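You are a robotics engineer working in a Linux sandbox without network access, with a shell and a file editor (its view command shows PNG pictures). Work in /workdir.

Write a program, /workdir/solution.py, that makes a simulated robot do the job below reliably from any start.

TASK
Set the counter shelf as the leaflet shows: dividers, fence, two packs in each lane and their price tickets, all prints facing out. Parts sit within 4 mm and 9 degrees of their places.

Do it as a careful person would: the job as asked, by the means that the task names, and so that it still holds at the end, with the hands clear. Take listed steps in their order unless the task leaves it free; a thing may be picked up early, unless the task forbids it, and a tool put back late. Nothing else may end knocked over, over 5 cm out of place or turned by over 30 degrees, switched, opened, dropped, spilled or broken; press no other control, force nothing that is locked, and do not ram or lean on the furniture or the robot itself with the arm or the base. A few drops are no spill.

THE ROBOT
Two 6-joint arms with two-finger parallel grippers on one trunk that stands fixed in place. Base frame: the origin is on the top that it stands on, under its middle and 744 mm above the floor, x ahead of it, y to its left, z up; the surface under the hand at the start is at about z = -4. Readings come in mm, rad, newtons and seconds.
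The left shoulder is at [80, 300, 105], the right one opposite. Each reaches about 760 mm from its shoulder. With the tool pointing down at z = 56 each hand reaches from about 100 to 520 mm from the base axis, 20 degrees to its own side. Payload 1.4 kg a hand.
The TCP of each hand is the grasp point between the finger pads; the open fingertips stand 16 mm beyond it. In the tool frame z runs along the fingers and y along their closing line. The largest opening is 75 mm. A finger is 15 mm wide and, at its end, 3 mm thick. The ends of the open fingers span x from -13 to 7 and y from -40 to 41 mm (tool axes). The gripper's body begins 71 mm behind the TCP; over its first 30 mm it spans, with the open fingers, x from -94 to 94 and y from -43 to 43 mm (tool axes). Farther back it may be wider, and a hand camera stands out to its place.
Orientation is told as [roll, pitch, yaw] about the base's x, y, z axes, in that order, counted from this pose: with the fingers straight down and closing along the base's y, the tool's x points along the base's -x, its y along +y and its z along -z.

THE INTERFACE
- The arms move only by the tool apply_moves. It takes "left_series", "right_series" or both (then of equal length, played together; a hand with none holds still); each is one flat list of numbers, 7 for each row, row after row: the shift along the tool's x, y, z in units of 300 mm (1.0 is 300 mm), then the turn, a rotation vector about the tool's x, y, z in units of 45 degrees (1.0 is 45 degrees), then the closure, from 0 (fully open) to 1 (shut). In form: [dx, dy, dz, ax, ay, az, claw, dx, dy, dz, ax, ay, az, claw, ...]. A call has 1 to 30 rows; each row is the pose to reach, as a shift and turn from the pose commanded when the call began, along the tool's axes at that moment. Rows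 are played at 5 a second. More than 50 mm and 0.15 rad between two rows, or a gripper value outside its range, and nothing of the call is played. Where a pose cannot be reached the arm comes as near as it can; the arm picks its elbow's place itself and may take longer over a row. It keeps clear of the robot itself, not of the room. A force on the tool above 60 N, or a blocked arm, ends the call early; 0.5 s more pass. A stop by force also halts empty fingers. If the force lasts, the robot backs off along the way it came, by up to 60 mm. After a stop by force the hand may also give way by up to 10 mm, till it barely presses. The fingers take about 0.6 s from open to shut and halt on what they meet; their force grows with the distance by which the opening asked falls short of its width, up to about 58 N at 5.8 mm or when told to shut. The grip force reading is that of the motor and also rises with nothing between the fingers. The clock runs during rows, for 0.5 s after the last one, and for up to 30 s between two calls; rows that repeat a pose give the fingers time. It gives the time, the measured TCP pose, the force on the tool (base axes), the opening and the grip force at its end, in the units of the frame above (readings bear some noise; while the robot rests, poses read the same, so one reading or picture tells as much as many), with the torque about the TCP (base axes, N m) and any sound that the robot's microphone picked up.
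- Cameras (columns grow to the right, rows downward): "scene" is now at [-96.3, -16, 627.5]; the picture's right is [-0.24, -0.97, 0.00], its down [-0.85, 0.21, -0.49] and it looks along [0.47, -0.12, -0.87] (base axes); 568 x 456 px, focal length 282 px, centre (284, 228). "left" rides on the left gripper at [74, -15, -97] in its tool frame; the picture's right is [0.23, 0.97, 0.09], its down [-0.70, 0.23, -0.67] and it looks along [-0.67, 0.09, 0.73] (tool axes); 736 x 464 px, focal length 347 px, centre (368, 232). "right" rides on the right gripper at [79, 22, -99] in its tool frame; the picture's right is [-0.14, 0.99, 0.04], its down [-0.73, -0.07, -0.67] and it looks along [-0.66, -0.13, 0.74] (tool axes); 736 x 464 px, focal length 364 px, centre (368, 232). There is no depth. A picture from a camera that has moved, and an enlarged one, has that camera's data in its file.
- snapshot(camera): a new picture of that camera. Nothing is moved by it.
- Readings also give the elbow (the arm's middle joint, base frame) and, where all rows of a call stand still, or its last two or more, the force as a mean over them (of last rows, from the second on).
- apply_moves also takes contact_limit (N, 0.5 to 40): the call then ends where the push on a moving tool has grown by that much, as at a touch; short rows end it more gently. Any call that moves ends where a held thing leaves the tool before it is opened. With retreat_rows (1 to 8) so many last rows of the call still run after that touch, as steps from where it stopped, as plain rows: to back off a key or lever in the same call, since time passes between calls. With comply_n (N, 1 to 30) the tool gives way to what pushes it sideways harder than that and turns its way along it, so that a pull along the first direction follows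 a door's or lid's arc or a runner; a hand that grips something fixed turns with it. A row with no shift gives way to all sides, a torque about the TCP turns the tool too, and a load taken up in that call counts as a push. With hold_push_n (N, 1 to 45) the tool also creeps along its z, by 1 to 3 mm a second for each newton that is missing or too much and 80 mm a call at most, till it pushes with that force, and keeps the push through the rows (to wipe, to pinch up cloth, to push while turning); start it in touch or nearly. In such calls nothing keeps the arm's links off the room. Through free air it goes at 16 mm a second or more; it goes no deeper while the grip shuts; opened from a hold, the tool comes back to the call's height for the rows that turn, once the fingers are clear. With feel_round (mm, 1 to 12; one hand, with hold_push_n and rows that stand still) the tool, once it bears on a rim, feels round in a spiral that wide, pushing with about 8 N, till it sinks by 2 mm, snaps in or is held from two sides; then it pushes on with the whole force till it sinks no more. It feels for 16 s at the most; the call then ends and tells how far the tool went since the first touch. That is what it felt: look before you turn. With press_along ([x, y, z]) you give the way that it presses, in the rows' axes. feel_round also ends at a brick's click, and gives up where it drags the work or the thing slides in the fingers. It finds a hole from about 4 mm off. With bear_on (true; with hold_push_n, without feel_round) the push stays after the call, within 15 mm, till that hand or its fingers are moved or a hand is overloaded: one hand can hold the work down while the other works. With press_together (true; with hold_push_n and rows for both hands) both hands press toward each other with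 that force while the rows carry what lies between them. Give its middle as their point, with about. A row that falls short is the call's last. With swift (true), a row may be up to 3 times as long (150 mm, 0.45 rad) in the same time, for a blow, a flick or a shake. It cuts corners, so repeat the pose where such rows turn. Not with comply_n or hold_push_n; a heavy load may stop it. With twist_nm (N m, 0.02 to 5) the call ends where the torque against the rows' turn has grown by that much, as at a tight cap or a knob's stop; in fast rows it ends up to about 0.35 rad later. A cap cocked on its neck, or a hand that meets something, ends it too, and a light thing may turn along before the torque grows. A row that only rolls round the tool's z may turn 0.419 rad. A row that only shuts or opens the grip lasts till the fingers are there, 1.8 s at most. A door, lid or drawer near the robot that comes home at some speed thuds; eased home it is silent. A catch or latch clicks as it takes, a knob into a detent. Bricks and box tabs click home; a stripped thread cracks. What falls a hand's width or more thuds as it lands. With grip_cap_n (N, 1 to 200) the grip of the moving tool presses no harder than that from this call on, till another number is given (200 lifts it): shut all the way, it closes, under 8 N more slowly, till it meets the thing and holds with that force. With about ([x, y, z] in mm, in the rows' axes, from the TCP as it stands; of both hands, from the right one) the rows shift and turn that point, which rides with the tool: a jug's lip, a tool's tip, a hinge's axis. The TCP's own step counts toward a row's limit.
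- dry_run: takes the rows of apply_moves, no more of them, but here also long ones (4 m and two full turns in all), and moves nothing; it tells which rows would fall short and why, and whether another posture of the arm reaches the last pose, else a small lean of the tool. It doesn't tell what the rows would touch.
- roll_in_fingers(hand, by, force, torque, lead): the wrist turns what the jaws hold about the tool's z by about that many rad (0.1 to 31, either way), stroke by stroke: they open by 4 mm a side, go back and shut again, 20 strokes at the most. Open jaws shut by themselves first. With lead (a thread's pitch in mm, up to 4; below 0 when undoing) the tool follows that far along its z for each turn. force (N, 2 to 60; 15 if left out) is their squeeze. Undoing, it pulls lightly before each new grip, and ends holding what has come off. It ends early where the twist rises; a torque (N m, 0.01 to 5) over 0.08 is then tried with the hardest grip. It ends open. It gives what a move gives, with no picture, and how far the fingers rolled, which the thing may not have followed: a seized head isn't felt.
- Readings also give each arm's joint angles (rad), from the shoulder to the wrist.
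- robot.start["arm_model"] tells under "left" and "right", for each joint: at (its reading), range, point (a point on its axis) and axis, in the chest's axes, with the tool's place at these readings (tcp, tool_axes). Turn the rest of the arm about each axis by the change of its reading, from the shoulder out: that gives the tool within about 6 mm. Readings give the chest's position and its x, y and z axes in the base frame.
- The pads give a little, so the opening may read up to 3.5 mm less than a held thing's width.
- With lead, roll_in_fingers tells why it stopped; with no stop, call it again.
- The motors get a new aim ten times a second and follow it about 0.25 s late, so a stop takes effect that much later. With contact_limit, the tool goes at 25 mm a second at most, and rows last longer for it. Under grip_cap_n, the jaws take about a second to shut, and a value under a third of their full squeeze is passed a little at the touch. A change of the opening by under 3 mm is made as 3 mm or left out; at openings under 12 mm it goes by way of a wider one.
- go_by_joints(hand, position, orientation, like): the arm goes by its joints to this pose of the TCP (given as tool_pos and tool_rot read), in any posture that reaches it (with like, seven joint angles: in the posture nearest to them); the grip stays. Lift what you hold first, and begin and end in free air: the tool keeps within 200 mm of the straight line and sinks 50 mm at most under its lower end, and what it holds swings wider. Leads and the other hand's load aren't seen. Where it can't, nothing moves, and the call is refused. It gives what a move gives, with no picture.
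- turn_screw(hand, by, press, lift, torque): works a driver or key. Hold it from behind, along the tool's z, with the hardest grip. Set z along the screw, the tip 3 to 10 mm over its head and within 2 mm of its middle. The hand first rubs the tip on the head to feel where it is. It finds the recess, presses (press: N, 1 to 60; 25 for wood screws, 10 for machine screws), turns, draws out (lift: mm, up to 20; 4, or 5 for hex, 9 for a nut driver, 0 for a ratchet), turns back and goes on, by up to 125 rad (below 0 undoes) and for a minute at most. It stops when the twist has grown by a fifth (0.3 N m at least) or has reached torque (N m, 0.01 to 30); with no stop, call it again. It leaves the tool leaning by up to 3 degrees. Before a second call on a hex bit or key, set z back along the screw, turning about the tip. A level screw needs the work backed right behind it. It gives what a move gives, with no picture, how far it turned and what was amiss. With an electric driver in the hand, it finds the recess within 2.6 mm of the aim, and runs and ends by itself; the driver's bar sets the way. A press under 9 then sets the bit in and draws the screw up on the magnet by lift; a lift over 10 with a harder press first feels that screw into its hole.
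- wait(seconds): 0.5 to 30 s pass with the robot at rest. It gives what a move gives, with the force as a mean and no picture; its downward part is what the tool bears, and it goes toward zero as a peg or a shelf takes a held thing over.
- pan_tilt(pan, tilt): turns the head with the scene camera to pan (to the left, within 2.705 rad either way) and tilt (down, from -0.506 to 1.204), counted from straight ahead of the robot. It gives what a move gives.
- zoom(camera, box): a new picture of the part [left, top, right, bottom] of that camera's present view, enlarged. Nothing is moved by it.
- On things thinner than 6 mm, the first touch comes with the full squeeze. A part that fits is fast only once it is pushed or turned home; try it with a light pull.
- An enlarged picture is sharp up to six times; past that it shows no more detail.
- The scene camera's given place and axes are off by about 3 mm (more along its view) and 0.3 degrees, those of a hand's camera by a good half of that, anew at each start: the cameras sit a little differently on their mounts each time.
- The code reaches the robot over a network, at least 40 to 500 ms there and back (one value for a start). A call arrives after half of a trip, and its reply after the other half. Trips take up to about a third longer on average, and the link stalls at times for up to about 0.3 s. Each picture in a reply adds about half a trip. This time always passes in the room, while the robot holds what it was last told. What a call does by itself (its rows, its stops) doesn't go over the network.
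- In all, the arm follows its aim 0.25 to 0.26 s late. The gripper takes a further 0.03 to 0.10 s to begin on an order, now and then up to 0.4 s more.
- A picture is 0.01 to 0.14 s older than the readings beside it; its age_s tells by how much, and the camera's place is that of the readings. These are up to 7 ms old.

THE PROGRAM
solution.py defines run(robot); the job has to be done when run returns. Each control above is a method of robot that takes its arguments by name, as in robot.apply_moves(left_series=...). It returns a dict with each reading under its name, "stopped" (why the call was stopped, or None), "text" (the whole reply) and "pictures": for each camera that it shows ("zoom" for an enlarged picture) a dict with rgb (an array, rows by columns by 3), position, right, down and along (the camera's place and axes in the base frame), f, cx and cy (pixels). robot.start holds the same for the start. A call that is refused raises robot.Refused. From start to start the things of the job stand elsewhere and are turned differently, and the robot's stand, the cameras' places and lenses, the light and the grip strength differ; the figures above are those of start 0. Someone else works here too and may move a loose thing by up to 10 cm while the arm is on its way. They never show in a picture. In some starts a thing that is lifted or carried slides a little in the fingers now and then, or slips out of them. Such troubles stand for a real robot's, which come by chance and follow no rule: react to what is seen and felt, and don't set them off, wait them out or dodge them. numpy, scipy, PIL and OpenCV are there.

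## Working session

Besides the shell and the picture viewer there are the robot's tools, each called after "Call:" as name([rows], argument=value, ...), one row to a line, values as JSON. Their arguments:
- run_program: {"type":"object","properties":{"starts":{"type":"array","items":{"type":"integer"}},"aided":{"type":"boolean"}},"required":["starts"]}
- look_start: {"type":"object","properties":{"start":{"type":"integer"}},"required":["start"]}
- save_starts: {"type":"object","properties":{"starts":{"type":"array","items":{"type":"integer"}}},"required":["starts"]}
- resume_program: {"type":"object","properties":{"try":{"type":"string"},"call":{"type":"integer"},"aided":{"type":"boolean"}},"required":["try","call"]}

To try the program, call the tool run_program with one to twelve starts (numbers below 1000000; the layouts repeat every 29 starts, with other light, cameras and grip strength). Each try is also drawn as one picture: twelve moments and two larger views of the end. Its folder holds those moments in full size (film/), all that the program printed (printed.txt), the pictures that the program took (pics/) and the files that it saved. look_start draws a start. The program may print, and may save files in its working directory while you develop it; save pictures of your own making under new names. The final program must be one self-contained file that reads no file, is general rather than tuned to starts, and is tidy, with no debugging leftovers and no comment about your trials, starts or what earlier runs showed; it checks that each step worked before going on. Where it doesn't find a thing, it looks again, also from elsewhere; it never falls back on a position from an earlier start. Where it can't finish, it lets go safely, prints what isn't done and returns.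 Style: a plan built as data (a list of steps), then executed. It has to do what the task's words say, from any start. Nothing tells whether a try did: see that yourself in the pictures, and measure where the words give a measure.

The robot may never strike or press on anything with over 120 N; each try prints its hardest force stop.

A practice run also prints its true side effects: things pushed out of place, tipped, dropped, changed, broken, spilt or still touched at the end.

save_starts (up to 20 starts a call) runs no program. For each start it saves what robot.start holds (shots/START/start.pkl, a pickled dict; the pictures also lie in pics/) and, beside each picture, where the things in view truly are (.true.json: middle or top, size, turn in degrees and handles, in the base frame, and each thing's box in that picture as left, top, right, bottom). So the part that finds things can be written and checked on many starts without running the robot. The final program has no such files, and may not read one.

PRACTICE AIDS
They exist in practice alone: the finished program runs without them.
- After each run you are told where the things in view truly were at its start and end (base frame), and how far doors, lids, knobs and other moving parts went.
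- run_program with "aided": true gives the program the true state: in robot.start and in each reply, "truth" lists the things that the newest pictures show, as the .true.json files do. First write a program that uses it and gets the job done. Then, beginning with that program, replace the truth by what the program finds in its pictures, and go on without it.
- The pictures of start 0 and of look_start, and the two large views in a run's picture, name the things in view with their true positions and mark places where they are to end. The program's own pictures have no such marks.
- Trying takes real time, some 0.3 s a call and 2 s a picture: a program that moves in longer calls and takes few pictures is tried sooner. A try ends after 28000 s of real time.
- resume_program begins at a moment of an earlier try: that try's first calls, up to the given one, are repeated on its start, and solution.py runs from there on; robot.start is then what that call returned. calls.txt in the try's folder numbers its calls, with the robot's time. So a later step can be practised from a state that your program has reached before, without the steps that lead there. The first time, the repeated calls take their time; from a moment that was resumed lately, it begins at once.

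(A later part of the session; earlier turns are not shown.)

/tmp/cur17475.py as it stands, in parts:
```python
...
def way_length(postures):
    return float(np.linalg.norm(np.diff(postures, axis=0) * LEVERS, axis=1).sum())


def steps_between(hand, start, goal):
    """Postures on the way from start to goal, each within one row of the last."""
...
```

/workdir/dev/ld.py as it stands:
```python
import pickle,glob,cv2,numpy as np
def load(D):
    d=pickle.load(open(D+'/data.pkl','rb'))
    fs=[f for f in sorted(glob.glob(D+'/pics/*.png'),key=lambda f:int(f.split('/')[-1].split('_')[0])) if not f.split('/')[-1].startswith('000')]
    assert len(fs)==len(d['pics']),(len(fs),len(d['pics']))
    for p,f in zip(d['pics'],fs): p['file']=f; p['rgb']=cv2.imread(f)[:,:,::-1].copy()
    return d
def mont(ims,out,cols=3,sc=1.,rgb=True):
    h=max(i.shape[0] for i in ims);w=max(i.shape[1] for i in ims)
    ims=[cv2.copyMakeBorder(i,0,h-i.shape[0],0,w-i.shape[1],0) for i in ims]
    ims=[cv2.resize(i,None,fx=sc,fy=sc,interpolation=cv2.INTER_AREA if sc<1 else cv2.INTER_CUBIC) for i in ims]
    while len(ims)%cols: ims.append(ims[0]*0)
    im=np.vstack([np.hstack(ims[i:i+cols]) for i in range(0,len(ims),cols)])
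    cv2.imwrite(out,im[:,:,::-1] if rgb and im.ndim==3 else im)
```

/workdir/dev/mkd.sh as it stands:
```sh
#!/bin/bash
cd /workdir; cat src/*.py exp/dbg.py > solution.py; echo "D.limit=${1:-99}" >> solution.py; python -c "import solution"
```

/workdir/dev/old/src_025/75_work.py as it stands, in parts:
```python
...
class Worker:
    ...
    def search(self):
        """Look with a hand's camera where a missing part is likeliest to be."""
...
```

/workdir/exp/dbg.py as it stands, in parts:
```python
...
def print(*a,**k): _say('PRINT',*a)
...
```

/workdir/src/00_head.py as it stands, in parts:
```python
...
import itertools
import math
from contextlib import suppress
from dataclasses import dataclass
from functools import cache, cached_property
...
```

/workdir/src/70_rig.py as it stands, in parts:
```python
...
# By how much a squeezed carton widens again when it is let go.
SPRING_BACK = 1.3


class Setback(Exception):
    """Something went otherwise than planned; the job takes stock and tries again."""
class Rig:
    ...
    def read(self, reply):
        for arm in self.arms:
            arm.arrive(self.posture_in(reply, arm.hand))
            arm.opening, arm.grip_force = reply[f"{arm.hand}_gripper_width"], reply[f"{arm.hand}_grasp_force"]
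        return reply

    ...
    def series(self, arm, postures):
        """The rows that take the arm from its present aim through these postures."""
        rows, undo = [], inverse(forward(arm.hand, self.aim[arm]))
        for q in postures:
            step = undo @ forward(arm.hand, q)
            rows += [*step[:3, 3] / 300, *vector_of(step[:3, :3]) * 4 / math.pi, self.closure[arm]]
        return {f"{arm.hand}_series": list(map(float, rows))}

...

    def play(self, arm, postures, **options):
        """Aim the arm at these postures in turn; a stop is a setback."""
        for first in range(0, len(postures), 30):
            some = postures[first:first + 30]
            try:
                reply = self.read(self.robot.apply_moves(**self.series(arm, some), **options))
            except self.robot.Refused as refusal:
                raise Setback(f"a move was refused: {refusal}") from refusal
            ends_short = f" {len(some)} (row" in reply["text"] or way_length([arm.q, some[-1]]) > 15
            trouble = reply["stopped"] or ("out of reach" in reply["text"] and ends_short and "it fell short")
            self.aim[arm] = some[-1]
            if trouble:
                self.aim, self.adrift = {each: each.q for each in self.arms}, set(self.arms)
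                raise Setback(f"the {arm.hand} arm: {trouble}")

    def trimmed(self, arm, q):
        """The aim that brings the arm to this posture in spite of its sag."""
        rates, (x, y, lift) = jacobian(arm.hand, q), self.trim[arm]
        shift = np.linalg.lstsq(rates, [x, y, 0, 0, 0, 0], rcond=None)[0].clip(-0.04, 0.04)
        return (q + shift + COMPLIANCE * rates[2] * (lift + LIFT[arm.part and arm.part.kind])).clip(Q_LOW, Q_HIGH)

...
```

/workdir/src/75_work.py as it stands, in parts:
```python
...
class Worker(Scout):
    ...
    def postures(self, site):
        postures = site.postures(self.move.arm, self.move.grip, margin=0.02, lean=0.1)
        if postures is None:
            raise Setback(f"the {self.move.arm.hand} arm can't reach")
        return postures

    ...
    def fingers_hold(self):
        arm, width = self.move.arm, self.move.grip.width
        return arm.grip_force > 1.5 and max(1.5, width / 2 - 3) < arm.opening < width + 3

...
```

View /workdir/runs/065_start133/film.png

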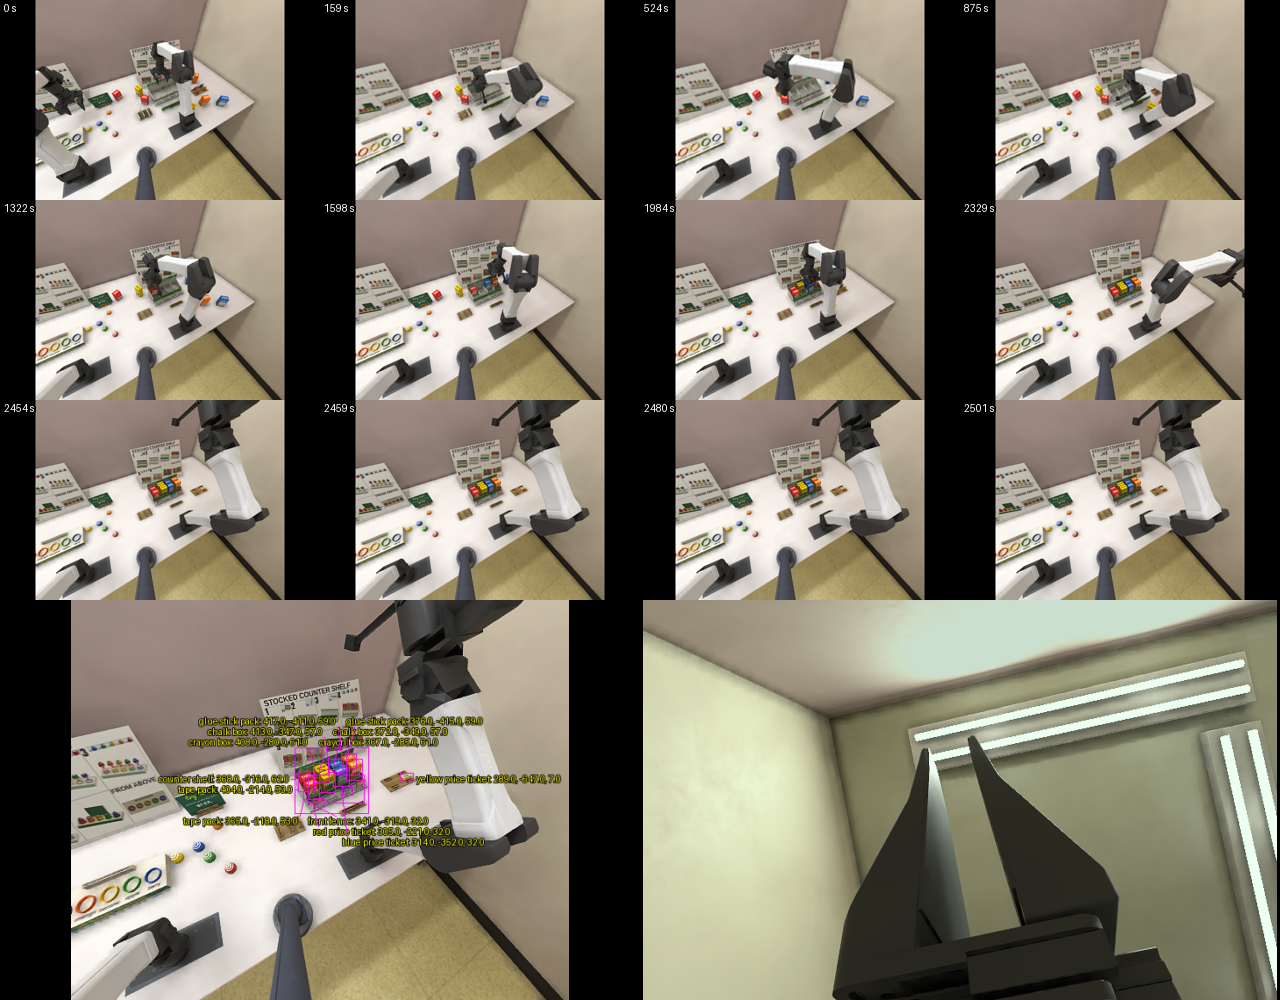

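```bash
cd /workdir && cat src/22_things.py && python3 - <<'EOF'
import re,glob,numpy as np,collections
res=collections.defaultdict(list)
for f in sorted(glob.glob('runs/0[3-5]*/log.txt')):
    cur=None
    for l in open(f):
        w=l.split()
        if len(w)>3 and w[2]=='MOVE': cur=w[3] if w[3] in('fence','divider') else w[4]
        if len(w)>5 and w[2]=='open' and w[3]=='0' and cur in('fence','divider','ticket'): res[cur].append((float(w[4]),float(w[5])))
for k,v in res.items():
    v=np.array(v); print(k,len(v),np.percentile(v[:,0],[0,1,5,25,50,75,100]),np.percentile(v[:,1],[0,5,50,100]))
EOF
```

```text
# ---------------------------------------------------------------------------
# The things of the job
# ---------------------------------------------------------------------------
# Sizes are in mm at scale 1. Seen from its front, a thing's x runs to the right, y away
# and z up. A part's origin is its middle; the shelf's and the leaflet's lie on the table.

COLOURS = ("red", "orange", "yellow", "blue")
PACK_HEIGHT = {"red": 78, "orange": 90, "yellow": 94, "blue": 86}
PLATE_SIZE = {"divider": (84, 4, 46), "fence": (270, 4, 34), "ticket": (46, 4, 34), "sign": (124.5, 3, 112)}
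LANE_PITCH, SHELF_FLOOR, SEAT_LEVEL, SHELF_TOP, RACK_FLOOR, RACK_TOP = 68.0, 15.0, 16.0, 128.0, 6.0, 19.0
DIVIDER_Y, FENCE_Y, TICKET_Y, BACK_ROW_Y, FRONT_ROW_Y = 21.4, -28.6, -59.1, 43.5, 0.5
SLOT_DEPTH = {"divider": 12.0, "fence": 12.0, "ticket": 9.0}
FENCE_STRIPE = ((10.1, 1), (14.4, -1))
LEAFLET_LEAN, LEAFLET_FOOT = math.radians(30), 4.5
# The turns in which a box rests on a face.
UPRIGHT, UPSIDE_DOWN = np.eye(3), np.diag([-1.0, 1.0, -1.0])
LYING = [turn(side * math.pi / 2).round() for turn in (rot_x, rot_y) for side in (-1, 1)]
RESTS = [UPRIGHT, *LYING, UPSIDE_DOWN]
HALF_TURN, HEADSTAND = pose(rotation=rot_z(math.pi)), pose(rotation=UPSIDE_DOWN)


def rest_of(at):
    return max(RESTS, key=lambda rest: rest[2] @ at[2, :3])


def lean_of(at):
    """The turn that would lay the uppermost face of a box in this pose level."""
    return np.cross(at[:3, :3] @ rest_of(at)[2], UP)


def shelf_shape():
    """The empty shelf: floor, back wall with its header, side walls, slots and guides."""
    shape = Shape(boxes([(-142.8, 142.8), (-69, 69), (3, SHELF_FLOOR)],
                        [(-139.5, 139.5), (65, 68.7), (SHELF_FLOOR, SHELF_TOP)]), spacing=3.5)

    def slot(x, y, half, top):
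        shape.body += boxes([(x - half - 4.2, x + half + 4.2), (y - 6.6, y + 6.6), (SHELF_FLOOR, top)])
        own = len(shape.body) - 1
        for out, z, bright, lean, within in ((4.2, top, -1, 0, -1), (1.75, top, 1, 0, own), (0, top - 3.2, 1, 1, own)):
            a, b = half + out, 2.4 + out
            for side in (-1, 1):
                shape.edge((x - a, y + side * b, z), (x + a, y + side * b, z), (0, side * bright, lean),
                           (0, -0.8 * side * lean, 0.6 * lean), within)
                shape.edge((x + side * a, y - b, z), (x + side * a, y + b, z), (side * bright, 0, lean),
                           (-0.8 * side * lean, 0, 0.6 * lean), within)

    slot(0, FENCE_Y, 135.8, 28.1)
    for lane in range(4):
        slot((lane - 1.5) * LANE_PITCH, TICKET_Y, 23.6, 25.1)
    shape.edge((-142.8, -69, SHELF_FLOOR), (142.8, -69, SHELF_FLOOR), (0, 1, 0), (0, -1, 0))
    for y in (65, 68.7):
        for z in (104.4, SHELF_TOP):
            shape.edge((-139.5, y, z), (139.5, y, z))
    for side in (-1, 1):
        shape.edge((-142.8, side * 69, 3), (142.8, side * 69, 3))
        for z in (3, SHELF_FLOOR):
            shape.edge((side * 142.8, -69, z), (side * 142.8, 69, z))
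        for y in (65, 68.7):
            shape.edge((side * 139.5, y, 75), (side * 139.5, y, SHELF_TOP))
        shape.body += boxes([(side * 134, side * 138), (-21.9, 65), (SHELF_FLOOR, 50)])
        shape.body += boxes([(-2, 2), (0, 84), (-25, 0)]).placed(pose((side * 136, -21.9, 50), rot_x(0.28)))
        for x, bright in ((134, side), (138, -side)):
            shape.edge((side * x, -21.9, 50), (side * x, 65, 75), (bright, 0, 0))
            shape.edge((side * x, -21.9, 28), (side * x, -21.9, 50))
    for x in (-LANE_PITCH, 0, LANE_PITCH):
        shape.body += boxes([(x - 4.5, x + 4.5), (56, 65), (SHELF_FLOOR, 43)],
                            [(x - 4.5, x + 4.5), (-21, -11), (SHELF_FLOOR, 28)])
    return shape


def leaflet_shape():
    """The leaflet: its outline and the frames of its pictures."""
    shape = Shape(boxes([(-210, 210), (0.5, 3), (0, 300)]), spacing=6.0)
    for x in (-210, 210):
        shape.edge((x, 0, 0), (x, 0, 300))
    for x in (-201, -100.5, 0, 100.5, 201):
        shape.edge((x, 0, 7), (x, 0, 269.5))
    for half, z in ((210, 0), (201, 138.5), (201, 269.5), (210, 300)):
        shape.edge((-half, 0, z), (half, 0, z))
    return shape


def box_shape(size, rounding=0.0):
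    """A box; one whose upper corners are rounded is white, and its top is brighter than what lies beside it."""
    half = np.array(size) / 2 - 0.15
    shape = Shape(Boxes((0, 0, 0), np.eye(3), half), faint=rounding > 0)
    for corner in SIGNS * half:
        for k in np.flatnonzero((corner < 0) & (half > rounding * (corner[2] > 0))):
            way, end = np.eye(3)[k], corner * (1 - 2 * np.eye(3)[k])
            bright = (0, -np.sign(corner[1]) * (rounding > 0 and k == 0 and corner[2] > 0), 0)
            shape.edge(corner + way * rounding * (corner[2] > 0), end - way * rounding * (end[2] > 0), bright)
    for corner in SIGNS[1::2] if rounding else ():
        normals = corner * [(math.cos(angle), 0, math.sin(angle)) for angle in np.radians((9, 27, 45, 63, 81))]
        arc = corner * (half - (rounding, 0, rounding)) + rounding * normals
        for a, b in zip(arc, arc[1:]):
            shape.edge(a, b, facing=(0, corner[1], 0), within=0)
        for point, normal in zip(arc, normals) if corner[1] < 0 else ():
            shape.edge(point, point * (1, -1, 1), facing=normal, within=0, contour=True)
    return shape


class Thing:
    """A thing and what is known of it."""

    def __init__(self, kind, colour=None, at=None, scale=1.0):
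        self.kind, self.colour, self.at, self.scale = kind, colour, at, scale
        self.paint = colour or ("green" if kind in ("fence", "sign", "shelf") else "white")
        self.hue, self.failed_grips, self.not_at = None, [], []
        self.front, self.top = 0.0, math.inf  # how sure it is which side is its front, and which its top
        self.last = None  # where it was before it got lost
        self.seat = None  # its pose in the shelf's frame, once it is in there
        self.give = np.zeros(3)  # how far it is pressed in along each axis
        self.likenesses = (np.eye(4), HALF_TURN) if kind in ("divider", "fence") else (np.eye(4),)
        if kind in ("shelf", "leaflet"):
            self.shape = shelf_shape() if kind == "shelf" else leaflet_shape()
        else:
            self.size = PLATE_SIZE.get(kind) or (52, 38, PACK_HEIGHT[colour])
            self.shape = box_shape(self.size, 8.5 * (kind == "divider"))
        if kind == "fence":
            for side, (z, bright) in itertools.product((-1, 1), FENCE_STRIPE):
                self.shape.edge((-134, 1.85 * side, z), (134, 1.85 * side, z), (0, 0, bright), (0, side, 0))

    def __str__(self):
        return f"{self.colour} {self.kind}" if self.colour in COLOURS else self.kind

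    @property
    def half(self):
        return self.shape.body.halves[0] * self.scale

    def body(self, at=None):
        return self.shape.body.placed(self.at if at is None else at, self.scale)

    def ways_to_rest(self, at):
        """The poses that it may have there: in a slot, a plate is home, or rides on the rim with one end."""
        if self.seat is None or self.kind not in SLOT_DEPTH or rest_of(at) is not UPRIGHT:
            return [at]
        home = pose((*at[:2, 3], TABLE + SEAT_LEVEL * self.scale + self.half[2]), rot_z(yaw_of(at)))
        rise = SLOT_DEPTH[self.kind] * self.scale / 2
        return [home, *(home @ pose(UP * rise, rot_y(end * rise / self.half[0])) for end in (-1, 1))]

    def press_in(self, axis, by):
        """Note that a carton has become so much narrower along this axis."""
        if self.kind == "pack":
            self.give = np.maximum(self.give + by * np.abs(axis).round(), 0)
            self.shape = box_shape(self.size - self.give / self.scale)


def bodies(things, but=()):
    return joined(thing.body() for thing in things if thing.at is not None and thing not in but)
divider 269 [ 2.9  2.9  2.9  3.1  3.2  3.4 55.8] [ 5.6 30.7 34.2 39.7]
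fence 88 [2.7 2.7 2.8 2.9 3.1 3.3 3.7] [43.2   48.955 55.25  60.1  ]
ticket 364 [0.  2.8 2.9 3.1 3.2 3.4 3.8] [ 7.7 28.1 30.3 34.8]
```

```bash
cd /workdir && ls runs/065_start133/pics | wc -l; cat dev/pics.py | head -30; python3 - <<'EOF'
L=[l.split() for l in open('runs/065_start133/calls.txt')]
s=''; p=0
for w in L:
    if not w[0].isdigit(): continue
    n,t,k=int(w[0]),float(w[1]),w[3]
    if 280<t<620:
        s+={'apply_moves':f' {n}:{t-p:.1f}','snapshot':'s','zoom':'z','dry_run':'','go_by_joints':' J'}.get(k,k)
    p=t
print(s)
EOF
```

```text
1168
"""pics.py run t0 t1 cols scale [pattern] [every]: the pictures taken between two times"""
import sys,glob,re; sys.path.insert(0,'/workdir/dev')
from ld import *
D='/workdir/runs/'+sys.argv[1]; t={int(l.split()[0]):float(l.split()[1]) for l in open(D+'/calls.txt') if l[0].isdigit()}
fs=sorted(glob.glob(D+'/pics/*.png'),key=lambda f:int(f.split('/')[-1].split('_')[0])); n=lambda f:int(f.split('/')[-1].split('_')[0])
shots=[int(l.split()[0]) for l in open(D+'/calls.txt') if l[0].isdigit() and l.split()[3] in('snapshot','zoom')]
fs=[f for f in fs if n(f)>0]; assert len(fs)==len(shots),(len(fs),len(shots))
sel=[(f,c) for f,c in zip(fs,shots) if float(sys.argv[2])<=t[c]<=float(sys.argv[3]) and re.search(sys.argv[6] if len(sys.argv)>6 else '.',f)][::int(sys.argv[7]) if len(sys.argv)>7 else 1]
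ims=[]
for f,c in sel:
    i=cv2.imread(f); cv2.putText(i,f"{f.split('/')[-1][:-4]} c{c} {t[c]:.0f}s",(4,30),0,1.1,(0,0,255),3); ims.append(i)
print(len(ims)); mont(ims,'/workdir/v/a.png',int(sys.argv[4]),float(sys.argv[5]),False)
 273:4.9zs 276:3.6zs 279:4.2 280:3.4 281:3.3 282:3.6zs 285:2.4 286:5.5zs 289:3.3s 291:1.5 292:5.7zzs 296:6.7zs 299:1.6s 301:3.8s 303:4.0s 305:3.1s 307:2.0 308:1.8 309:5.1zs 312:1.3 313:6.0z 315:5.4zs 318:3.6zs 321:4.4zs 324:7.1zs 327:7.6zs 330:2.7s 332:9.9 333:5.8s 335:8.9zs 338:1.6s 340:3.8s 342:4.0s 344:1.8 345:1.5 346:5.2zs 349:1.3 350:5.8z 352:6.9s 354:10.1s 356:12.4zs 359:1.9s 361:3.7s 363:4.0s 365:1.8 366:1.4 367:5.1zs 370:1.4 371:5.8z 373:5.5s 375:8.5 376:6.3s 378:12.7zs 381:1.8s 383:3.6s 385:4.0s 387:2.0 388:1.4 389:5.1zs 392:1.5 393:6.1z 395:6.7s 397:9.8 398:5.4s 400:11.7 401:6.0zs 404:1.6s 406:3.8s 408:4.0s 410:2.0 411:1.6
```

```bash
cd /workdir && python3 dev/pics.py 065_start133 340 470 4 .5 'right'; cat > solution.py <<'EOF'
def run(robot):
    s=robot.start
    print(s['text'][:900])
    print(robot.wait(seconds=1)['text'][:600])
    robot.pan_tilt(pan=2.6,tilt=-.5)
EOF
```

```text
8
```

View /workdir/v/a.png

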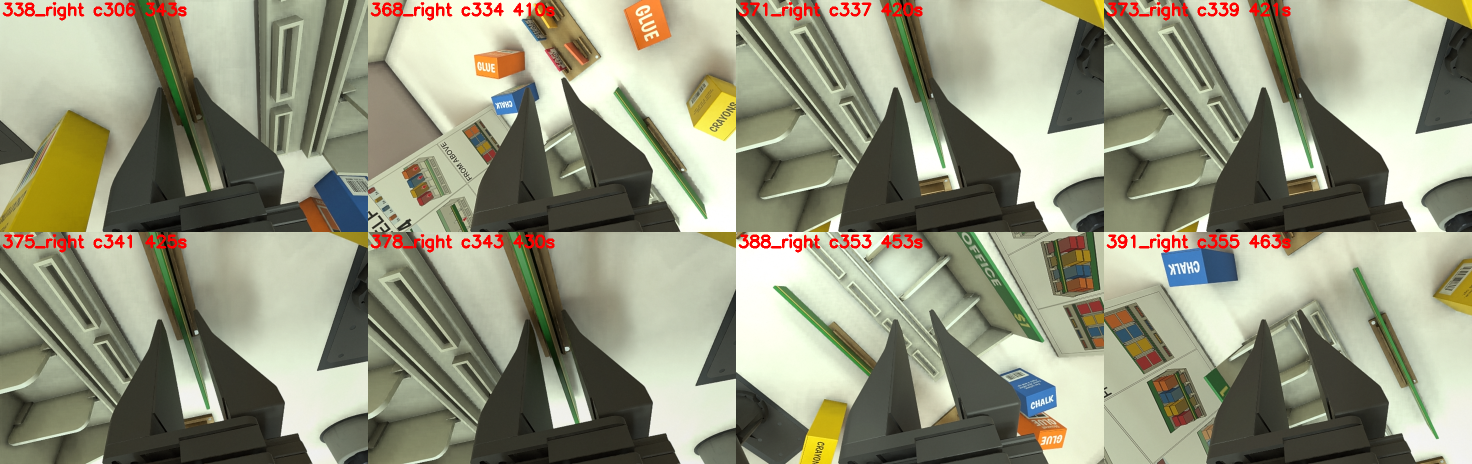

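Call:
resume_program(try="065_start133", call=307)

```text
start 133: the program ran to its end; ended at 350 s after 2 calls; force stops 0; side effects: the hand isn't clear of lane fence; picture: runs/066_start133/film.png
truly, at the start (base frame, mm): counter shelf middle [368.0, -316.0, 62.0], turned -86.0 degrees; shelf divider middle [264.0, -36.0, 28.0], turned -81.0 degrees; shelf divider middle [269.0, -71.0, 28.0], turned -84.0 degrees; shelf divider middle [258.0, -107.0, 28.0], turned -85.0 degrees; front fence middle [244.0, -342.0, 22.0], turned -87.0 degrees; tape pack middle [361.0, -126.0, 37.0], turned 53.0 degrees; tape pack middle [497.0, 56.0, 37.0], turned 121.0 degrees; red price ticket middle [308.0, -574.0, 22.0], turned -89.0 degrees; crayon box middle [146.0, -393.0, 45.0], turned -147.0 degrees; crayon box middle [460.0, -111.0, 45.0], turned -156.0 degrees; yellow price ticket middle [280.0, -641.0, 22.0], turned 89.0 degrees; chalk box middle [418.0, -562.0, 41.0], turned -23.0 degrees; chalk box middle [98.0, -651.0, 41.0], turned -130.0 degrees; blue price ticket middle [311.0, -638.0, 22.0], turned -87.0 degrees; glue stick pack middle [397.0, -631.0, 43.0], turned 139.0 degrees; glue stick pack middle [160.0, -531.0, 43.0], turned 78.0 degrees
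truly, at the end (base frame, mm): counter shelf middle [368.0, -316.0, 62.0], turned -86.0 degrees; shelf divider middle [394.0, -381.0, 37.0], turned -87.0 degrees; front fence middle [244.0, -342.0, 22.0], turned -87.0 degrees; tape pack middle [497.0, 56.0, 37.0], turned 121.0 degrees; crayon box middle [146.0, -393.0, 45.0], turned -147.0 degrees; chalk box middle [418.0, -562.0, 41.0], turned -23.0 degrees; glue stick pack middle [397.0, -631.0, 43.0], turned 139.0 degrees
time: 344.7
left_tool_pos: [272.8, 300.2, 679.0]
left_tool_rot: [3.142, -0.696, -3.142]
left_force: [-0.2, 0.7, 1.3]
left_mean force: [0.02, 0.08, 1.07]
left_wrist_torque: [-0.01, -0.01, -0.01]
left_gripper_width: 74.9
left_grasp_force: 0.0
left_joint angles: [-0.003, -0.6, 0.0, 1.496, -0.199, 1.569, 0.002]
left_elbow: [-69.0, 300.2, 323.0]
right_tool_pos: [244.2, -363.8, 33.5]
right_tool_rot: [0.047, -0.024, -1.508]
right_force: [-0.6, 1.4, -0.1]
right_mean force: [0.59, 0.95, -0.03]
right_wrist_torque: [-0.13, 0.19, 0.0]
right_gripper_width: 12.5
right_grasp_force: 41.3
right_joint angles: [-0.529, -0.202, 0.0, 2.374, 0.916, 1.564, 0.981]
right_elbow: [31.9, -283.0, 363.8]
right joints allow a turn about the tool's z of: [1.047, -3.316]
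chest position: [-0.1, 0.0, 105.0]
chest axes: [[1.0, 0.0, 0.0], [0.0, 1.0, 0.0], [0.0, 0.0, 1.0]]
head pan, tilt: [-0.449, 0.915]
time: 346.6
left_tool_pos: [272.8, 300.2, 679.0]
left_tool_rot: [3.142, -0.696, -3.142]
left_force: [0.6, -0.4, 1.1]
left_mean force: [0.11, 0.0, 1.16]
left_wrist_torque: [-0.02, 0.01, 0.0]
left_gripper_width: 74.9
left_grasp_force: 0.1
left_joint angles: [-0.003, -0.6, 0.0, 1.496, -0.199, 1.569, 0.002]
left_elbow: [-69.0, 300.2, 323.0]
right_tool_pos: [244.2, -363.8, 33.5]
right_tool_rot: [0.047, -0.024, -1.508]
right_force: [-1.2, -0.4, 0.1]
right_mean force: [-1.42, 0.01, -0.14]
right_wrist_torque: [0.05, -0.15, -0.14]
right_gripper_width: 12.5
right_grasp_force: 41.3
right_joint angles: [-
```

```bash
cd /workdir && cat src/00_head.py && grep -n -A10 "def steps_between" src/*.py && python3 - <<'EOF'
p='src/70_rig.py'; s=open(p).read()
a=s.index('    def play('); b=s.index('    def trimmed')
s=s[:a]+'''    def play(self, arm, postures, patience=8, **options):
        """Aim the arm at these postures in turn. A stop is a setback, unless a light hold was taken for a lost one."""
        for first in range(0, len(postures), 30):
            some = postures[first:first + 30]
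            try:
                reply = self.read(self.robot.apply_moves(**self.series(arm, some), **options))
            except self.robot.Refused as refusal:
                raise Setback(f"a move was refused: {refusal}") from refusal
            ends_short = f" {len(some)} (row" in reply["text"] or way_length([arm.q, some[-1]]) > 15
            trouble = reply["stopped"] or ("out of reach" in reply["text"] and ends_short and "it fell short")
            self.aim[arm] = some[-1]
            if trouble:
                self.aim, self.adrift = {each: each.q for each in self.arms}, set(self.arms)
                alarm = re.search(r"row (\\d+).*held thing left", trouble)
                if not (alarm and arm.grip_force > LEAST_HOLD and patience):
                    raise Setback(f"the {arm.hand} arm: {trouble}")
                next_one, *rest = postures[first + int(alarm[1]) - 1:]
                return self.play(arm, [*steps_between(arm.hand, arm.q, next_one), *rest], patience - 1, **options)

'''+s[b:]
s=s.replace('''SPRING_BACK = 1.3
''','''SPRING_BACK = 1.3
# With a lower grip force, in N, the fingers hold nothing.
LEAST_HOLD = 1.5
''')
open(p,'w').write(s)
p='src/75_work.py'; s=open(p).read()
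s=s.replace('arm.grip_force > 1.5 and max','arm.grip_force > LEAST_HOLD and max')
open(p,'w').write(s)
p='src/00_head.py'; s=open(p).read()
s=s.replace('import math\n','import math\nimport re\n')
open(p,'w').write(s)
EOF
cat src/50_arm.py
```

```text
"""Set up the counter shelf as its leaflet shows: dividers, fence, packs and price tickets.

The things are found by fitting their edges to the pictures, and each arm learns from its own camera where it truly
is. The plan, at the end of this file, is a list of steps, one for each part. A step is done by one or more moves:
a part that can't go straight to its place is first left on a free spot and taken anew. Each part is looked at after
it is let go, and the whole shelf after each stage; what has fallen or shifted is looked for and put right.
"""

import itertools
import math
from contextlib import suppress
from dataclasses import dataclass
from functools import cache, cached_property

import cv2
import numpy as np
from scipy import ndimage
from scipy.spatial.transform import Rotation
src/10_kin.py:140:def steps_between(hand, start, goal):
src/10_kin.py-141-    """Postures on the way from start to goal, each within one row of the last."""
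src/10_kin.py-142-    count = math.ceil(np.abs(goal - start).max() / 0.13)
src/10_kin.py-143-    while True:
src/10_kin.py-144-        path = np.linspace(start, goal, count + 1)
src/10_kin.py-145-        tools = [forward(hand, q) for q in path]
src/10_kin.py-146-        over = max((max(np.divide(gap(a, b), (36, 0.13))) for a, b in zip(tools, tools[1:])), default=0)
src/10_kin.py-147-        if over <= 1:
src/10_kin.py-148-            return path[1:]
src/10_kin.py-149-        count = math.ceil(count * over)


# ---------------------------------------------------------------------------
# An arm, and where it truly is
# ---------------------------------------------------------------------------

# Expected errors: joint zeros (6), sag of shoulder and elbow (2), place (3), lean (2) and scale of the stand.
# Then shifts and turns: of the camera on its bracket, of the tool as it is just now, and of a held part.
ERROR_SPREAD = np.repeat([0.03, 0.006, 7.0, 0.004, 0.008, 1.3, 0.003, 1.8, 0.005, 0], [6, 2, 3, 2, 1, 3, 3, 3, 3, 6])
BRACKET, PASSING, SLIDE = slice(14, 20), slice(20, 26), slice(26, 32)
# How a part may have shifted and turned between the fingers, in the tool's axes.
SLIDING = np.r_[np.zeros(26), 1.0, 0.4, 1.0, 0.01, 0.02, 0.005]
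# Where else to look for it: how far it may have dropped and swung.
SLIDE_DROPS, SLIDE_SWINGS = (0, 5, 11, 17), (0, -0.12, 0.12, -0.24, 0.24)
# How far the tool may shift and turn all at once, as a joint falls through its play.
BACKLASH = np.repeat([0, 2.0, 0.012, 0], [20, 3, 3, 6])


def nudge(change):
    return pose(change[:3], rot_of(change[3:]))


class Arm:
    """Maps between postures as read and poses in the world, and learns that map from pictures (a Kalman filter)."""

    def __init__(self, hand, mount, is_allowed):
        self.hand, self.mount, self.base = hand, mount, ARM_BASE[hand]
        self.is_allowed = is_allowed  # tells whether the robot lets an arm take a posture
        self.q = self.opening = self.grip_force = None
        self.part = self.grasp = None  # what the hand holds, and its pose in the tool's frame when it was taken
        self.forget()

    def forget(self):
        self.errors, self.covariance, self.sightings = 0 * ERROR_SPREAD, np.diag(ERROR_SPREAD ** 2), 0

    def arrive(self, q):
        """The farther the arm has gone, the less is left of the tool's passing error."""
        kept = np.ones_like(self.errors)
        kept[PASSING] = 0.96 * math.exp(-way_length([q if self.q is None else self.q, q]) / 600)
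        self.q, self.errors = q, kept * self.errors
        self.covariance = np.outer(kept, kept) * self.covariance + np.diag((1 - kept ** 2) * ERROR_SPREAD ** 2)

    def hold(self, part, grasp=None):
        self.part, self.grasp = part, grasp
        self.errors[SLIDE] = self.covariance[SLIDE] = self.covariance[:, SLIDE] = 0
        self.covariance += np.diag(0.8 * SLIDING) ** 2

    @staticmethod
    def bend(q, errors):
        upper, fore = math.sin(q[1]), math.sin(q[1] + q[2] - FOREARM_BEND)
        return errors[:6] + (0, errors[6] * (upper + 0.7 * fore), errors[7] * fore, 0, 0, 0)

    def tool(self, q=None, errors=None):
        """The tool's pose in the world."""
        q, errors = self.q if q is None else q, self.errors if errors is None else errors
        tool, lean, passing = forward(self.hand, q + self.bend(q, errors)), rot_of((*errors[11:13], 0)), errors[PASSING]
        position = self.base + errors[8:11] + passing[:3] + (1 + errors[13]) * lean @ (tool[:3, 3] - self.base)
        return pose(position, rot_of(passing[3:]) @ lean @ tool[:3, :3])

    def camera(self, q=None, errors=None):
        return self.tool(q, errors) @ self.mount @ nudge((self.errors if errors is None else errors)[BRACKET])

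    def held(self, errors=None):
        """The held part's pose in the tool's frame."""
        return nudge((self.errors if errors is None else errors)[SLIDE]) @ self.grasp

    def load(self):
        return self.part.body(self.held()) if self.part else Boxes()

    def reach(self, tool, margin=0.0):
        """The posture that brings the tool to this pose, or None."""
        errors, passing, lean = self.errors, self.errors[PASSING], rot_of((*self.errors[11:13], 0))
        position = self.base + lean.T @ (tool[:3, 3] - self.base - errors[8:11] - passing[:3]) / (1 + errors[13])
        bent = posture(self.hand, pose(position, lean.T @ rot_of(-passing[3:]) @ tool[:3, :3]), -0.2)
        if bent is None:
            return None
        q = bent - self.bend(bent - errors[:6], errors)
        return q if min((np.minimum(q, bent) - Q_LOW).min(), (Q_HIGH - np.maximum(q, bent)).min()) >= margin else None

    def reach_leaning(self, tool, pivot, most, margin=0.03):
        """As reach, but the tool may lean outward about the pivot, by as little as will do."""
        across = unit(np.cross(tool[:3, 3] - self.base, UP))
        for lean in np.arange(0, most + 1e-6, 0.025):
            q = self.reach(pose(pivot, rot_of(lean * across)) @ pose(-pivot) @ tool, margin)
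            if q is not None:
                return q
        return None

    def rates(self, seems, pivot):
        """How a pose that depends on the errors shifts, and turns about the pivot, with each of them."""
        undo, steps = inverse(seems(self.errors)), np.maximum(0.01 * ERROR_SPREAD, 1e-4)
        moves = np.array([seems(self.errors + step) @ undo for step in np.diag(steps)])
        return np.hstack([moves[:, :3] @ (*pivot, 1) - pivot, moves[:, (2, 0, 1), (1, 2, 0)]]).T / steps

    def doubt(self, q):
        """The variance of the TCP's place in this posture, as the hand's camera would judge it."""
        rates = self.rates(lambda errors: self.camera(q, errors), self.tool(q)[:3, 3])[:3]
        return np.trace(rates @ self.covariance @ rates.T)

    def learn(self, view, shape, scale, seems, noise, blockers):
        """Learn from a shape whose pose in the view is seems(errors). Returns the fit."""
        tcp = self.tool()[:3, 3]
        rates = self.rates(seems, tcp)
        gain = self.covariance @ rates.T
        spread = rates @ gain + np.diag(np.repeat([noise, noise / 350], 3) ** 2)
        loose = np.vstack([np.linalg.cholesky(spread), np.zeros(6)])
        fit = Fit([view], shape, seems(self.errors), scale, loose, tcp, blockers)
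        if fit.search(5000 if self.sightings < 4 else 800).verdict:
            information = fit.information[:6, :6]
            self.errors = self.errors + gain @ np.linalg.solve(spread, fit.change[:6])
            learnt = gain @ information @ np.linalg.solve(np.eye(6) + spread @ information, gain.T)
            self.covariance = self.covariance - (learnt + learnt.T) / 2
        return fit

    def locate(self, view, scenery, noise):
        """Learn from how the hand's view shows scenery whose places are known this well. Returns the verdict."""
        def seems(errors):
            return view.at @ inverse(self.camera(None, errors))

        errors, covariance, outcomes = self.errors, self.covariance, []
        for jolted in (False, True):
            self.errors, self.covariance = errors, covariance + np.diag(jolted * BACKLASH) ** 2
            fit = self.learn(view, scenery, 1.0, seems, noise, self.load().placed(self.tool()).grown(2.5))
            outcomes.append((fit.support - jolted * (0.03 + 5 / (fit.seen + 1)), self.errors, self.covariance, fit))
            if fit.support > 0.85:
                break
        _, self.errors, self.covariance, fit = max(outcomes, key=lambda each: each[0])
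        view.move_to(self.camera())
        verdict = fit.verdict if fit.seen > 150 else None
        self.sightings += bool(verdict)
        return verdict

    def watch_part(self, hand_view, scene_view, blockers):
        """Learn from how the views show the held part, which now and then slides far. Returns their verdicts."""
        def in_scene(errors):
            return self.tool(None, errors) @ self.held(errors)

        def in_hand(errors):
            return hand_view.at @ inverse(self.camera(None, errors)) @ in_scene(errors)

        errors, covariance, outcomes = self.errors, self.covariance, []
        down = -self.tool()[2, :3] * (1, 0, 1)
        for slid, drop, swing in ((False, 0, 0), *itertools.product([True], SLIDE_DROPS, SLIDE_SWINGS)):
            self.errors, self.covariance = errors.copy(), covariance + np.diag((2.5 if slid else 0.3) * SLIDING) ** 2
            self.errors[SLIDE] += (*drop * down, 0, swing, 0)
            fits = [self.learn(view, self.part.shape, self.part.scale, seems, noise, blockers)
                    for view, seems, noise in ((hand_view, in_hand, 0.3), (scene_view, in_scene, 0.6))]
            shown = sum(fit.support * fit.seen for fit in fits)
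            support = (shown + 10 - 6 * slid) / (sum(fit.seen for fit in fits) + 20)
            rarity = 0.02 * slid + 0.002 * np.linalg.norm((self.errors - errors)[SLIDE] / SLIDING[SLIDE])
            if not slid or shown > outcomes[0][1] + 4:
                outcomes.append((support - rarity, shown, self.errors, self.covariance, fits))
        *_, self.errors, self.covariance, fits = max(outcomes, key=lambda each: each[0])
        return [fit.verdict for fit in fits]
```

```bash
cd /workdir && bash dev/mkd.sh && cat src/60_plan.py | sed -n 1,150p
```

```text
# ---------------------------------------------------------------------------
# Choosing grips and routes
# ---------------------------------------------------------------------------

PARKED = np.array([0, -0.6, 1.5, -0.2, 0, 0])
STRETCHED = np.array([0, 0.2, 0.8, -0.2, 0, 0])
READY = np.array([0, -0.45, 1.5, 1.2, 0, 0])
CARRYING = np.array([0, -0.12, 1.35, 1.45, 0, 0])
FINGERTIP = np.array([0.0, 0.0, 15.0])
# How deep the fingertips go down a part's faces, and how far off its middle.
GRIP_DEPTHS = {"pack": (22, 16), "divider": (20, 15), "fence": (16,), "ticket": (15, 12)}
GRIP_OFFSETS = {"pack": (0, 9, 22), "divider": (0, 14, 28), "fence": (15, 34), "ticket": (0, 10)}
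GRIP_TILTS = np.radians((0, 10, 20, 28, 35, 41, 46, 52))
# How much wider than the part the open fingers stand, at the least and at the most.
LEAST_PLAY, MOST_PLAY = 7.0, 18.0
# How high over its seat a part is clear of what guides it there, and how high over a rack.
ENTRY_HEIGHT = {"pack": 53.0, "divider": 35.0, "fence": 21.0, "ticket": 16.0}
RACK_ENTRY = 17.0
# With the hand this clear of the robot's own body, there is no need to ask the robot.
SURELY_ALLOWED = 26.0


@dataclass(eq=False)
class Grip:
    """A way to hold a part."""
    tool: np.ndarray  # the tool's pose in the part's frame
    width: float
    cost: float

    def strain(self, part, rest):
        """How awkward the grip is when the part rests so on the table; infinite if the hand comes too low."""
        height = np.abs(rest[2]) @ part.half
        tool = pose(UP * height, rest) @ self.tool
        if (tool[2, 2] > -0.55 or apply(tool, FINGERTIP)[2] < 2 * height - 34
                or gripper_body(self.width).placed(tool).corners()[..., 2].min() < 3):
            return math.inf
        return 6 * (1 + tool[2, 2]) ** 2


def grips_on(part, rest):
    """The grips from above on a part that rests so."""
    half, out = np.abs(rest) @ part.half, []
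    for closing, flip, tilt, offset, depth in itertools.product(
            np.flatnonzero(half[:2] < (32 if part.kind == "pack" else 3)), (-1, 1), {*GRIP_TILTS, *-GRIP_TILTS},
            {side * offset for offset in GRIP_OFFSETS[part.kind] for side in (-1, 1)}, GRIP_DEPTHS[part.kind]):
        y, along = flip * np.eye(3)[closing], np.eye(3)[1 - closing]
        z = along * math.sin(tilt) - UP * math.cos(tilt)
        tip = along * (offset + 7 * math.sin(tilt)) + UP * (half[2] - depth)
        tool = pose(rotation=rest.T) @ pose(tip - FINGERTIP[2] * z, np.column_stack([np.cross(y, z), y, z]))
        cost = 1.5 * tilt ** 2 + abs(offset) / 30 + (GRIP_DEPTHS[part.kind][0] - depth) / 8
        cost += 1.5 * sum(gap(tool, failed.tool)[1] < 0.3 for failed in part.failed_grips)
        if abs(offset) < half[1 - closing] - 8 and part.body(inverse(tool)).clearance(PALM, 4)[0] > 3:
            out.append(Grip(tool, 2 * half[closing], cost))
    return out


class Site:
    """A pose in which a part rests, with the shifts to its entry and to where it hovers clear of its neighbours."""

    def __init__(self, world, part, at, slant=0.0):
        self.at, self.seat = at, world.seat_of(at)
        self.slant = pose(rotation=rot_x(slant))  # how the hand leans across the part as it takes it
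        self.slotted = self.seat is not None and part.kind != "pack"
        self.upper = at[:3, :3] @ rest_of(at)[2]  # the way that its uppermost face looks
        self.level = max(part.body(at).corners()[0] @ self.upper)
        self.foot = np.array([*at[:2, 3], part.body(at).corners()[..., 2].min()])
        self.entry = self.find_entry(world, part)
        self.hover = self.find_hover(world, part)

    def find_entry(self, world, part):
        """The rise at which the part is clear of the shelf's guides, even if it is a little astray."""
        if self.seat is None:
            return UP * RACK_ENTRY * part.scale
        entry, guides = UP * ENTRY_HEIGHT[part.kind] * part.scale, bodies((world.shelf, *world.seated), [part])
        astray = [(-6, -10, 0), (6, -10, 0)] @ world.shelf.at[:3, :3].T
        while part.body([shifted(self.at, entry + by) for by in astray]).clearance(guides, 2).min() < 2:
            entry += 3 * UP
        return entry

    def find_hover(self, world, part):
        """The shift, a little beyond the entry, that takes the part farthest from everything else."""
        ways = np.array([(aside * math.cos(turn), aside * math.sin(turn), up) for up in (8, 22, 40)
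                         for aside in (0, 12, 24) for turn in np.arange(8) * math.pi / 4 + yaw_of(self.at)])
        others = bodies(world.known, [part]) + world.clutter + POLE.grown(8) + joined(map(stand_body, HANDS))

        def spaces(share):
            return part.body([shifted(self.at, self.entry + share * way) for way in ways]).clearance(others, 18)

        merit = spaces(1) + 3 * np.minimum(spaces(0.5) - spaces(0), 0)
        return self.entry + ways[np.argmax(merit - 0.12 * ways[:, 2] - 0.25 * np.hypot(*ways[:, :2].T))]

    def way_out(self, grip, beyond=20.0):
        """The shift that takes the fingertips so far beyond the part."""
        return self.upper * (self.level + beyond - apply(self.at @ grip.tool, FINGERTIP) @ self.upper)

    def postures(self, arm, grip, margin=0.05, lean=0.0):
        """The postures at rest, with the fingers clear of the part, at the entry and hovering; or None."""
        tool, out = self.at @ grip.tool @ self.slant, []
        for shift, pivot in ((0 * UP, self.foot), (self.way_out(grip), apply(tool, FINGERTIP)),
                             (self.entry, self.foot), (self.hover, self.foot)):
            out.append(arm.reach_leaning(shifted(tool, shift), pivot + shift, lean + shift[2] / 260, margin))
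            if out[-1] is None:
                return None
        return np.array(out)


class Room:
    """The room that one arm has among the things, the walls and the rest of the robot."""

    def __init__(self, world, arm, but=()):
        self.arm, other = arm, HANDS[arm.hand == "left"]
        self.things = bodies(world.known, but)
        self.fixed = self.things + world.clutter + world.walls + boxes([(-150, 1000), (-1500, 1500), (-60, TABLE)])
        self.pillars = (POLE + joined(map(pillar_body, HANDS))).placed(pose(arm.errors[8:11]))
        self.robot = POLE.grown(13) + stand_body(other) + arm_body(other, PARKED)

    def gaps(self, postures, opening, load=Boxes()):
        """For each posture, by how much the load, the fingers, the hand, the links and the robot itself are clear."""
        arm, count = self.arm, len(postures)
        gripper, fingers = gripper_body(opening, arm.mount[:3, 3]), 2 * len(FINGER)
        near = (gripper + load).placed([arm.tool(q) for q in postures])
        near = near.clearance(self.fixed + self.pillars, 60).reshape(count, -1)
        links = arm_body(arm.hand, [q + arm.bend(q, arm.errors) for q in postures]).placed(pose(arm.errors[8:11]))
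        links = links.clearance(self.fixed + self.robot, 70).reshape(count, -1)
        own = []
        for q, row in zip(postures, near):
            joints, _, tool = chain(arm.hand, q)
            rest = stand_body(arm.hand) + arm_body(arm.hand, q)[:4] + self.robot
            spaces = (gripper + load).placed(tool).clearance(rest, 40)
            body, camera, held = np.split(spaces, [len(gripper) - 2, len(gripper)])
            row[len(gripper):] = np.minimum(row[len(gripper):], held + 5)
            own.append(min(body.min() + 6, camera.min() + 16, (joints[4] - arm.base) @ rot_z(q[0])[:, 0] - 30))
        return np.column_stack([near[:, len(gripper):].min(axis=1, initial=60), near[:, :fingers].min(axis=1),
                                near[:, fingers:len(gripper)].min(axis=1) - 3, links[:, 2:].min(axis=1) - 15, own])

    def site_cost(self, part, grip, site):
        """How awkward it is to have the part at this site in this grip; infinite if it can't be done."""
        postures, shut = site.postures(self.arm, grip), fingers_body(max(0, grip.width - 4))
        if postures is None or shut.placed(site.at @ grip.tool).clearance(self.things, 1).min() < 0:
            return math.inf
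        gaps = self.gaps(postures, grip.width + LEAST_PLAY, part.body(inverse(grip.tool)))
        gaps[:3, 0] = 60
        least = gaps.min(axis=0)
        if least.min() < 0 or not all(self.arm.is_allowed(self.arm, q) for q in postures[gaps[:, 4] < SURELY_ALLOWED]):
            return math.inf
        outline, eye = part.shape.rows[::12, :3] * part.scale, (grip.tool @ self.arm.mount)[:3, 3]
        hidden = np.mean([self.things.hide(apply(site.at, eye) + shift, apply(site.at, outline) + shift).any(axis=1)
                          for shift in (0 * UP, site.entry)])
```

```bash
cd /workdir && python3 - <<'EOF'
L=[l.split() for l in open('runs/065_start133/calls.txt')]
s=''; p=0
for w in L:
    if not w[0].isdigit(): continue
    n,t,k=int(w[0]),float(w[1]),w[3]
    if 1880<t<2130:
        s+={'apply_moves':f' {n}@{t:.0f}','snapshot':'s','zoom':'z','dry_run':'','go_by_joints':' J'}.get(k,k)
    p=t
print(s)
EOF
python3 dev/pics.py 065_start133 1900 2080 6 .36 'right'
```

```text
 1316@1880zszs 1321@1886zs 1324@1892 1325@1895 1326@1898 1327@1902 1328@1906zszs 1333@1910 1334@1916zszs 1339@1922zs 1342@1924s 1344@1929s 1346@1933s 1348@1936 1349@1940 1350@1941z 1352@1946zszs 1357@1953zs 1360@1958 1361@1962 1362@1965 1363@1969 1364@1973zszs 1369@1977 1370@1983zszs 1375@1990zs 1378@1992s 1380@1997s 1382@2000s 1384@2004s 1386@2008s 1388@2011s 1390@2013 1391@2014 1392@2016 1393@2017 1394@2019 1395@2020 1396@2022 1397@2023 1398@2025 1399@2026 1400@2028 1401@2029 1402@2033 1403@2034z 1405@2040zszs 1410@2046zs 1413@2051 1414@2055 1415@2058 1416@2062 1417@2065zszs 1422@2070 1423@2075zszs 1478@2093zs 1481@2096s 1483@2100s 1485@2102s 1487@2104s 1489@2107 1490@2111 1491@2112z 1493@2116zszs 1498@2122zs 1501@2128
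26
```

View /workdir/v/a.png

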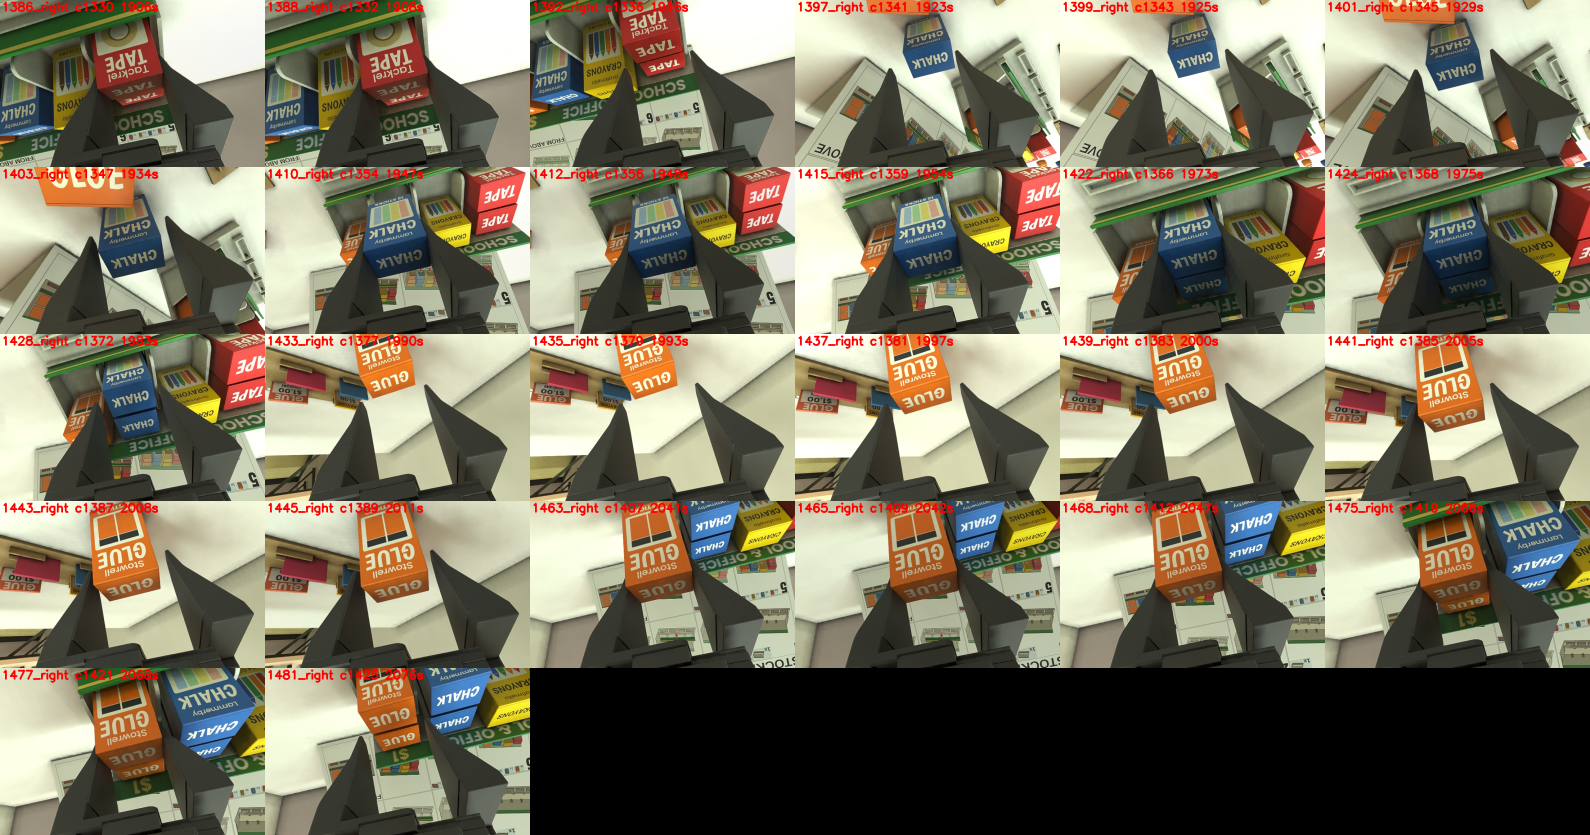

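```bash
cd /workdir && python3 - <<'EOF'
L=[l.split() for l in open('runs/065_start133/calls.txt')]
s=''; p=0
for w in L:
    if not w[0].isdigit(): continue
    n,t,k=int(w[0]),float(w[1]),w[3]
    if 2150<t<2330:
        s+={'apply_moves':f' {n}@{t:.0f}','snapshot':'s','zoom':'z','dry_run':'','go_by_joints':' J'}.get(k,k)
    p=t
print(s)
EOF
python3 dev/pics.py 065_start133 2205 2300 5 .42 'right'
```

```text
 1510@2152 1511@2155 1512@2158zs 1515@2163 1516@2166 1517@2170 1518@2173 1519@2176 1520@2178 1521@2184zs 1524@2191 J 1526@2197s 1528@2204 1529@2205zzs 1533@2213zs 1536@2216s 1538@2220s 1540@2224s 1542@2227 1543@2231 1544@2232z 1546@2238zszs 1551@2244zs 1554@2248zs 1557@2252zs 1560@2257zs 1563@2262 1564@2265zs 1567@2268 1568@2273zszs 1573@2280zs 1576@2282s 1578@2286s 1580@2290s 1582@2293sz 1585@2298zs 1588@2300 J 1590@2307z 1592@2314s 1594@2323szsz
17
```

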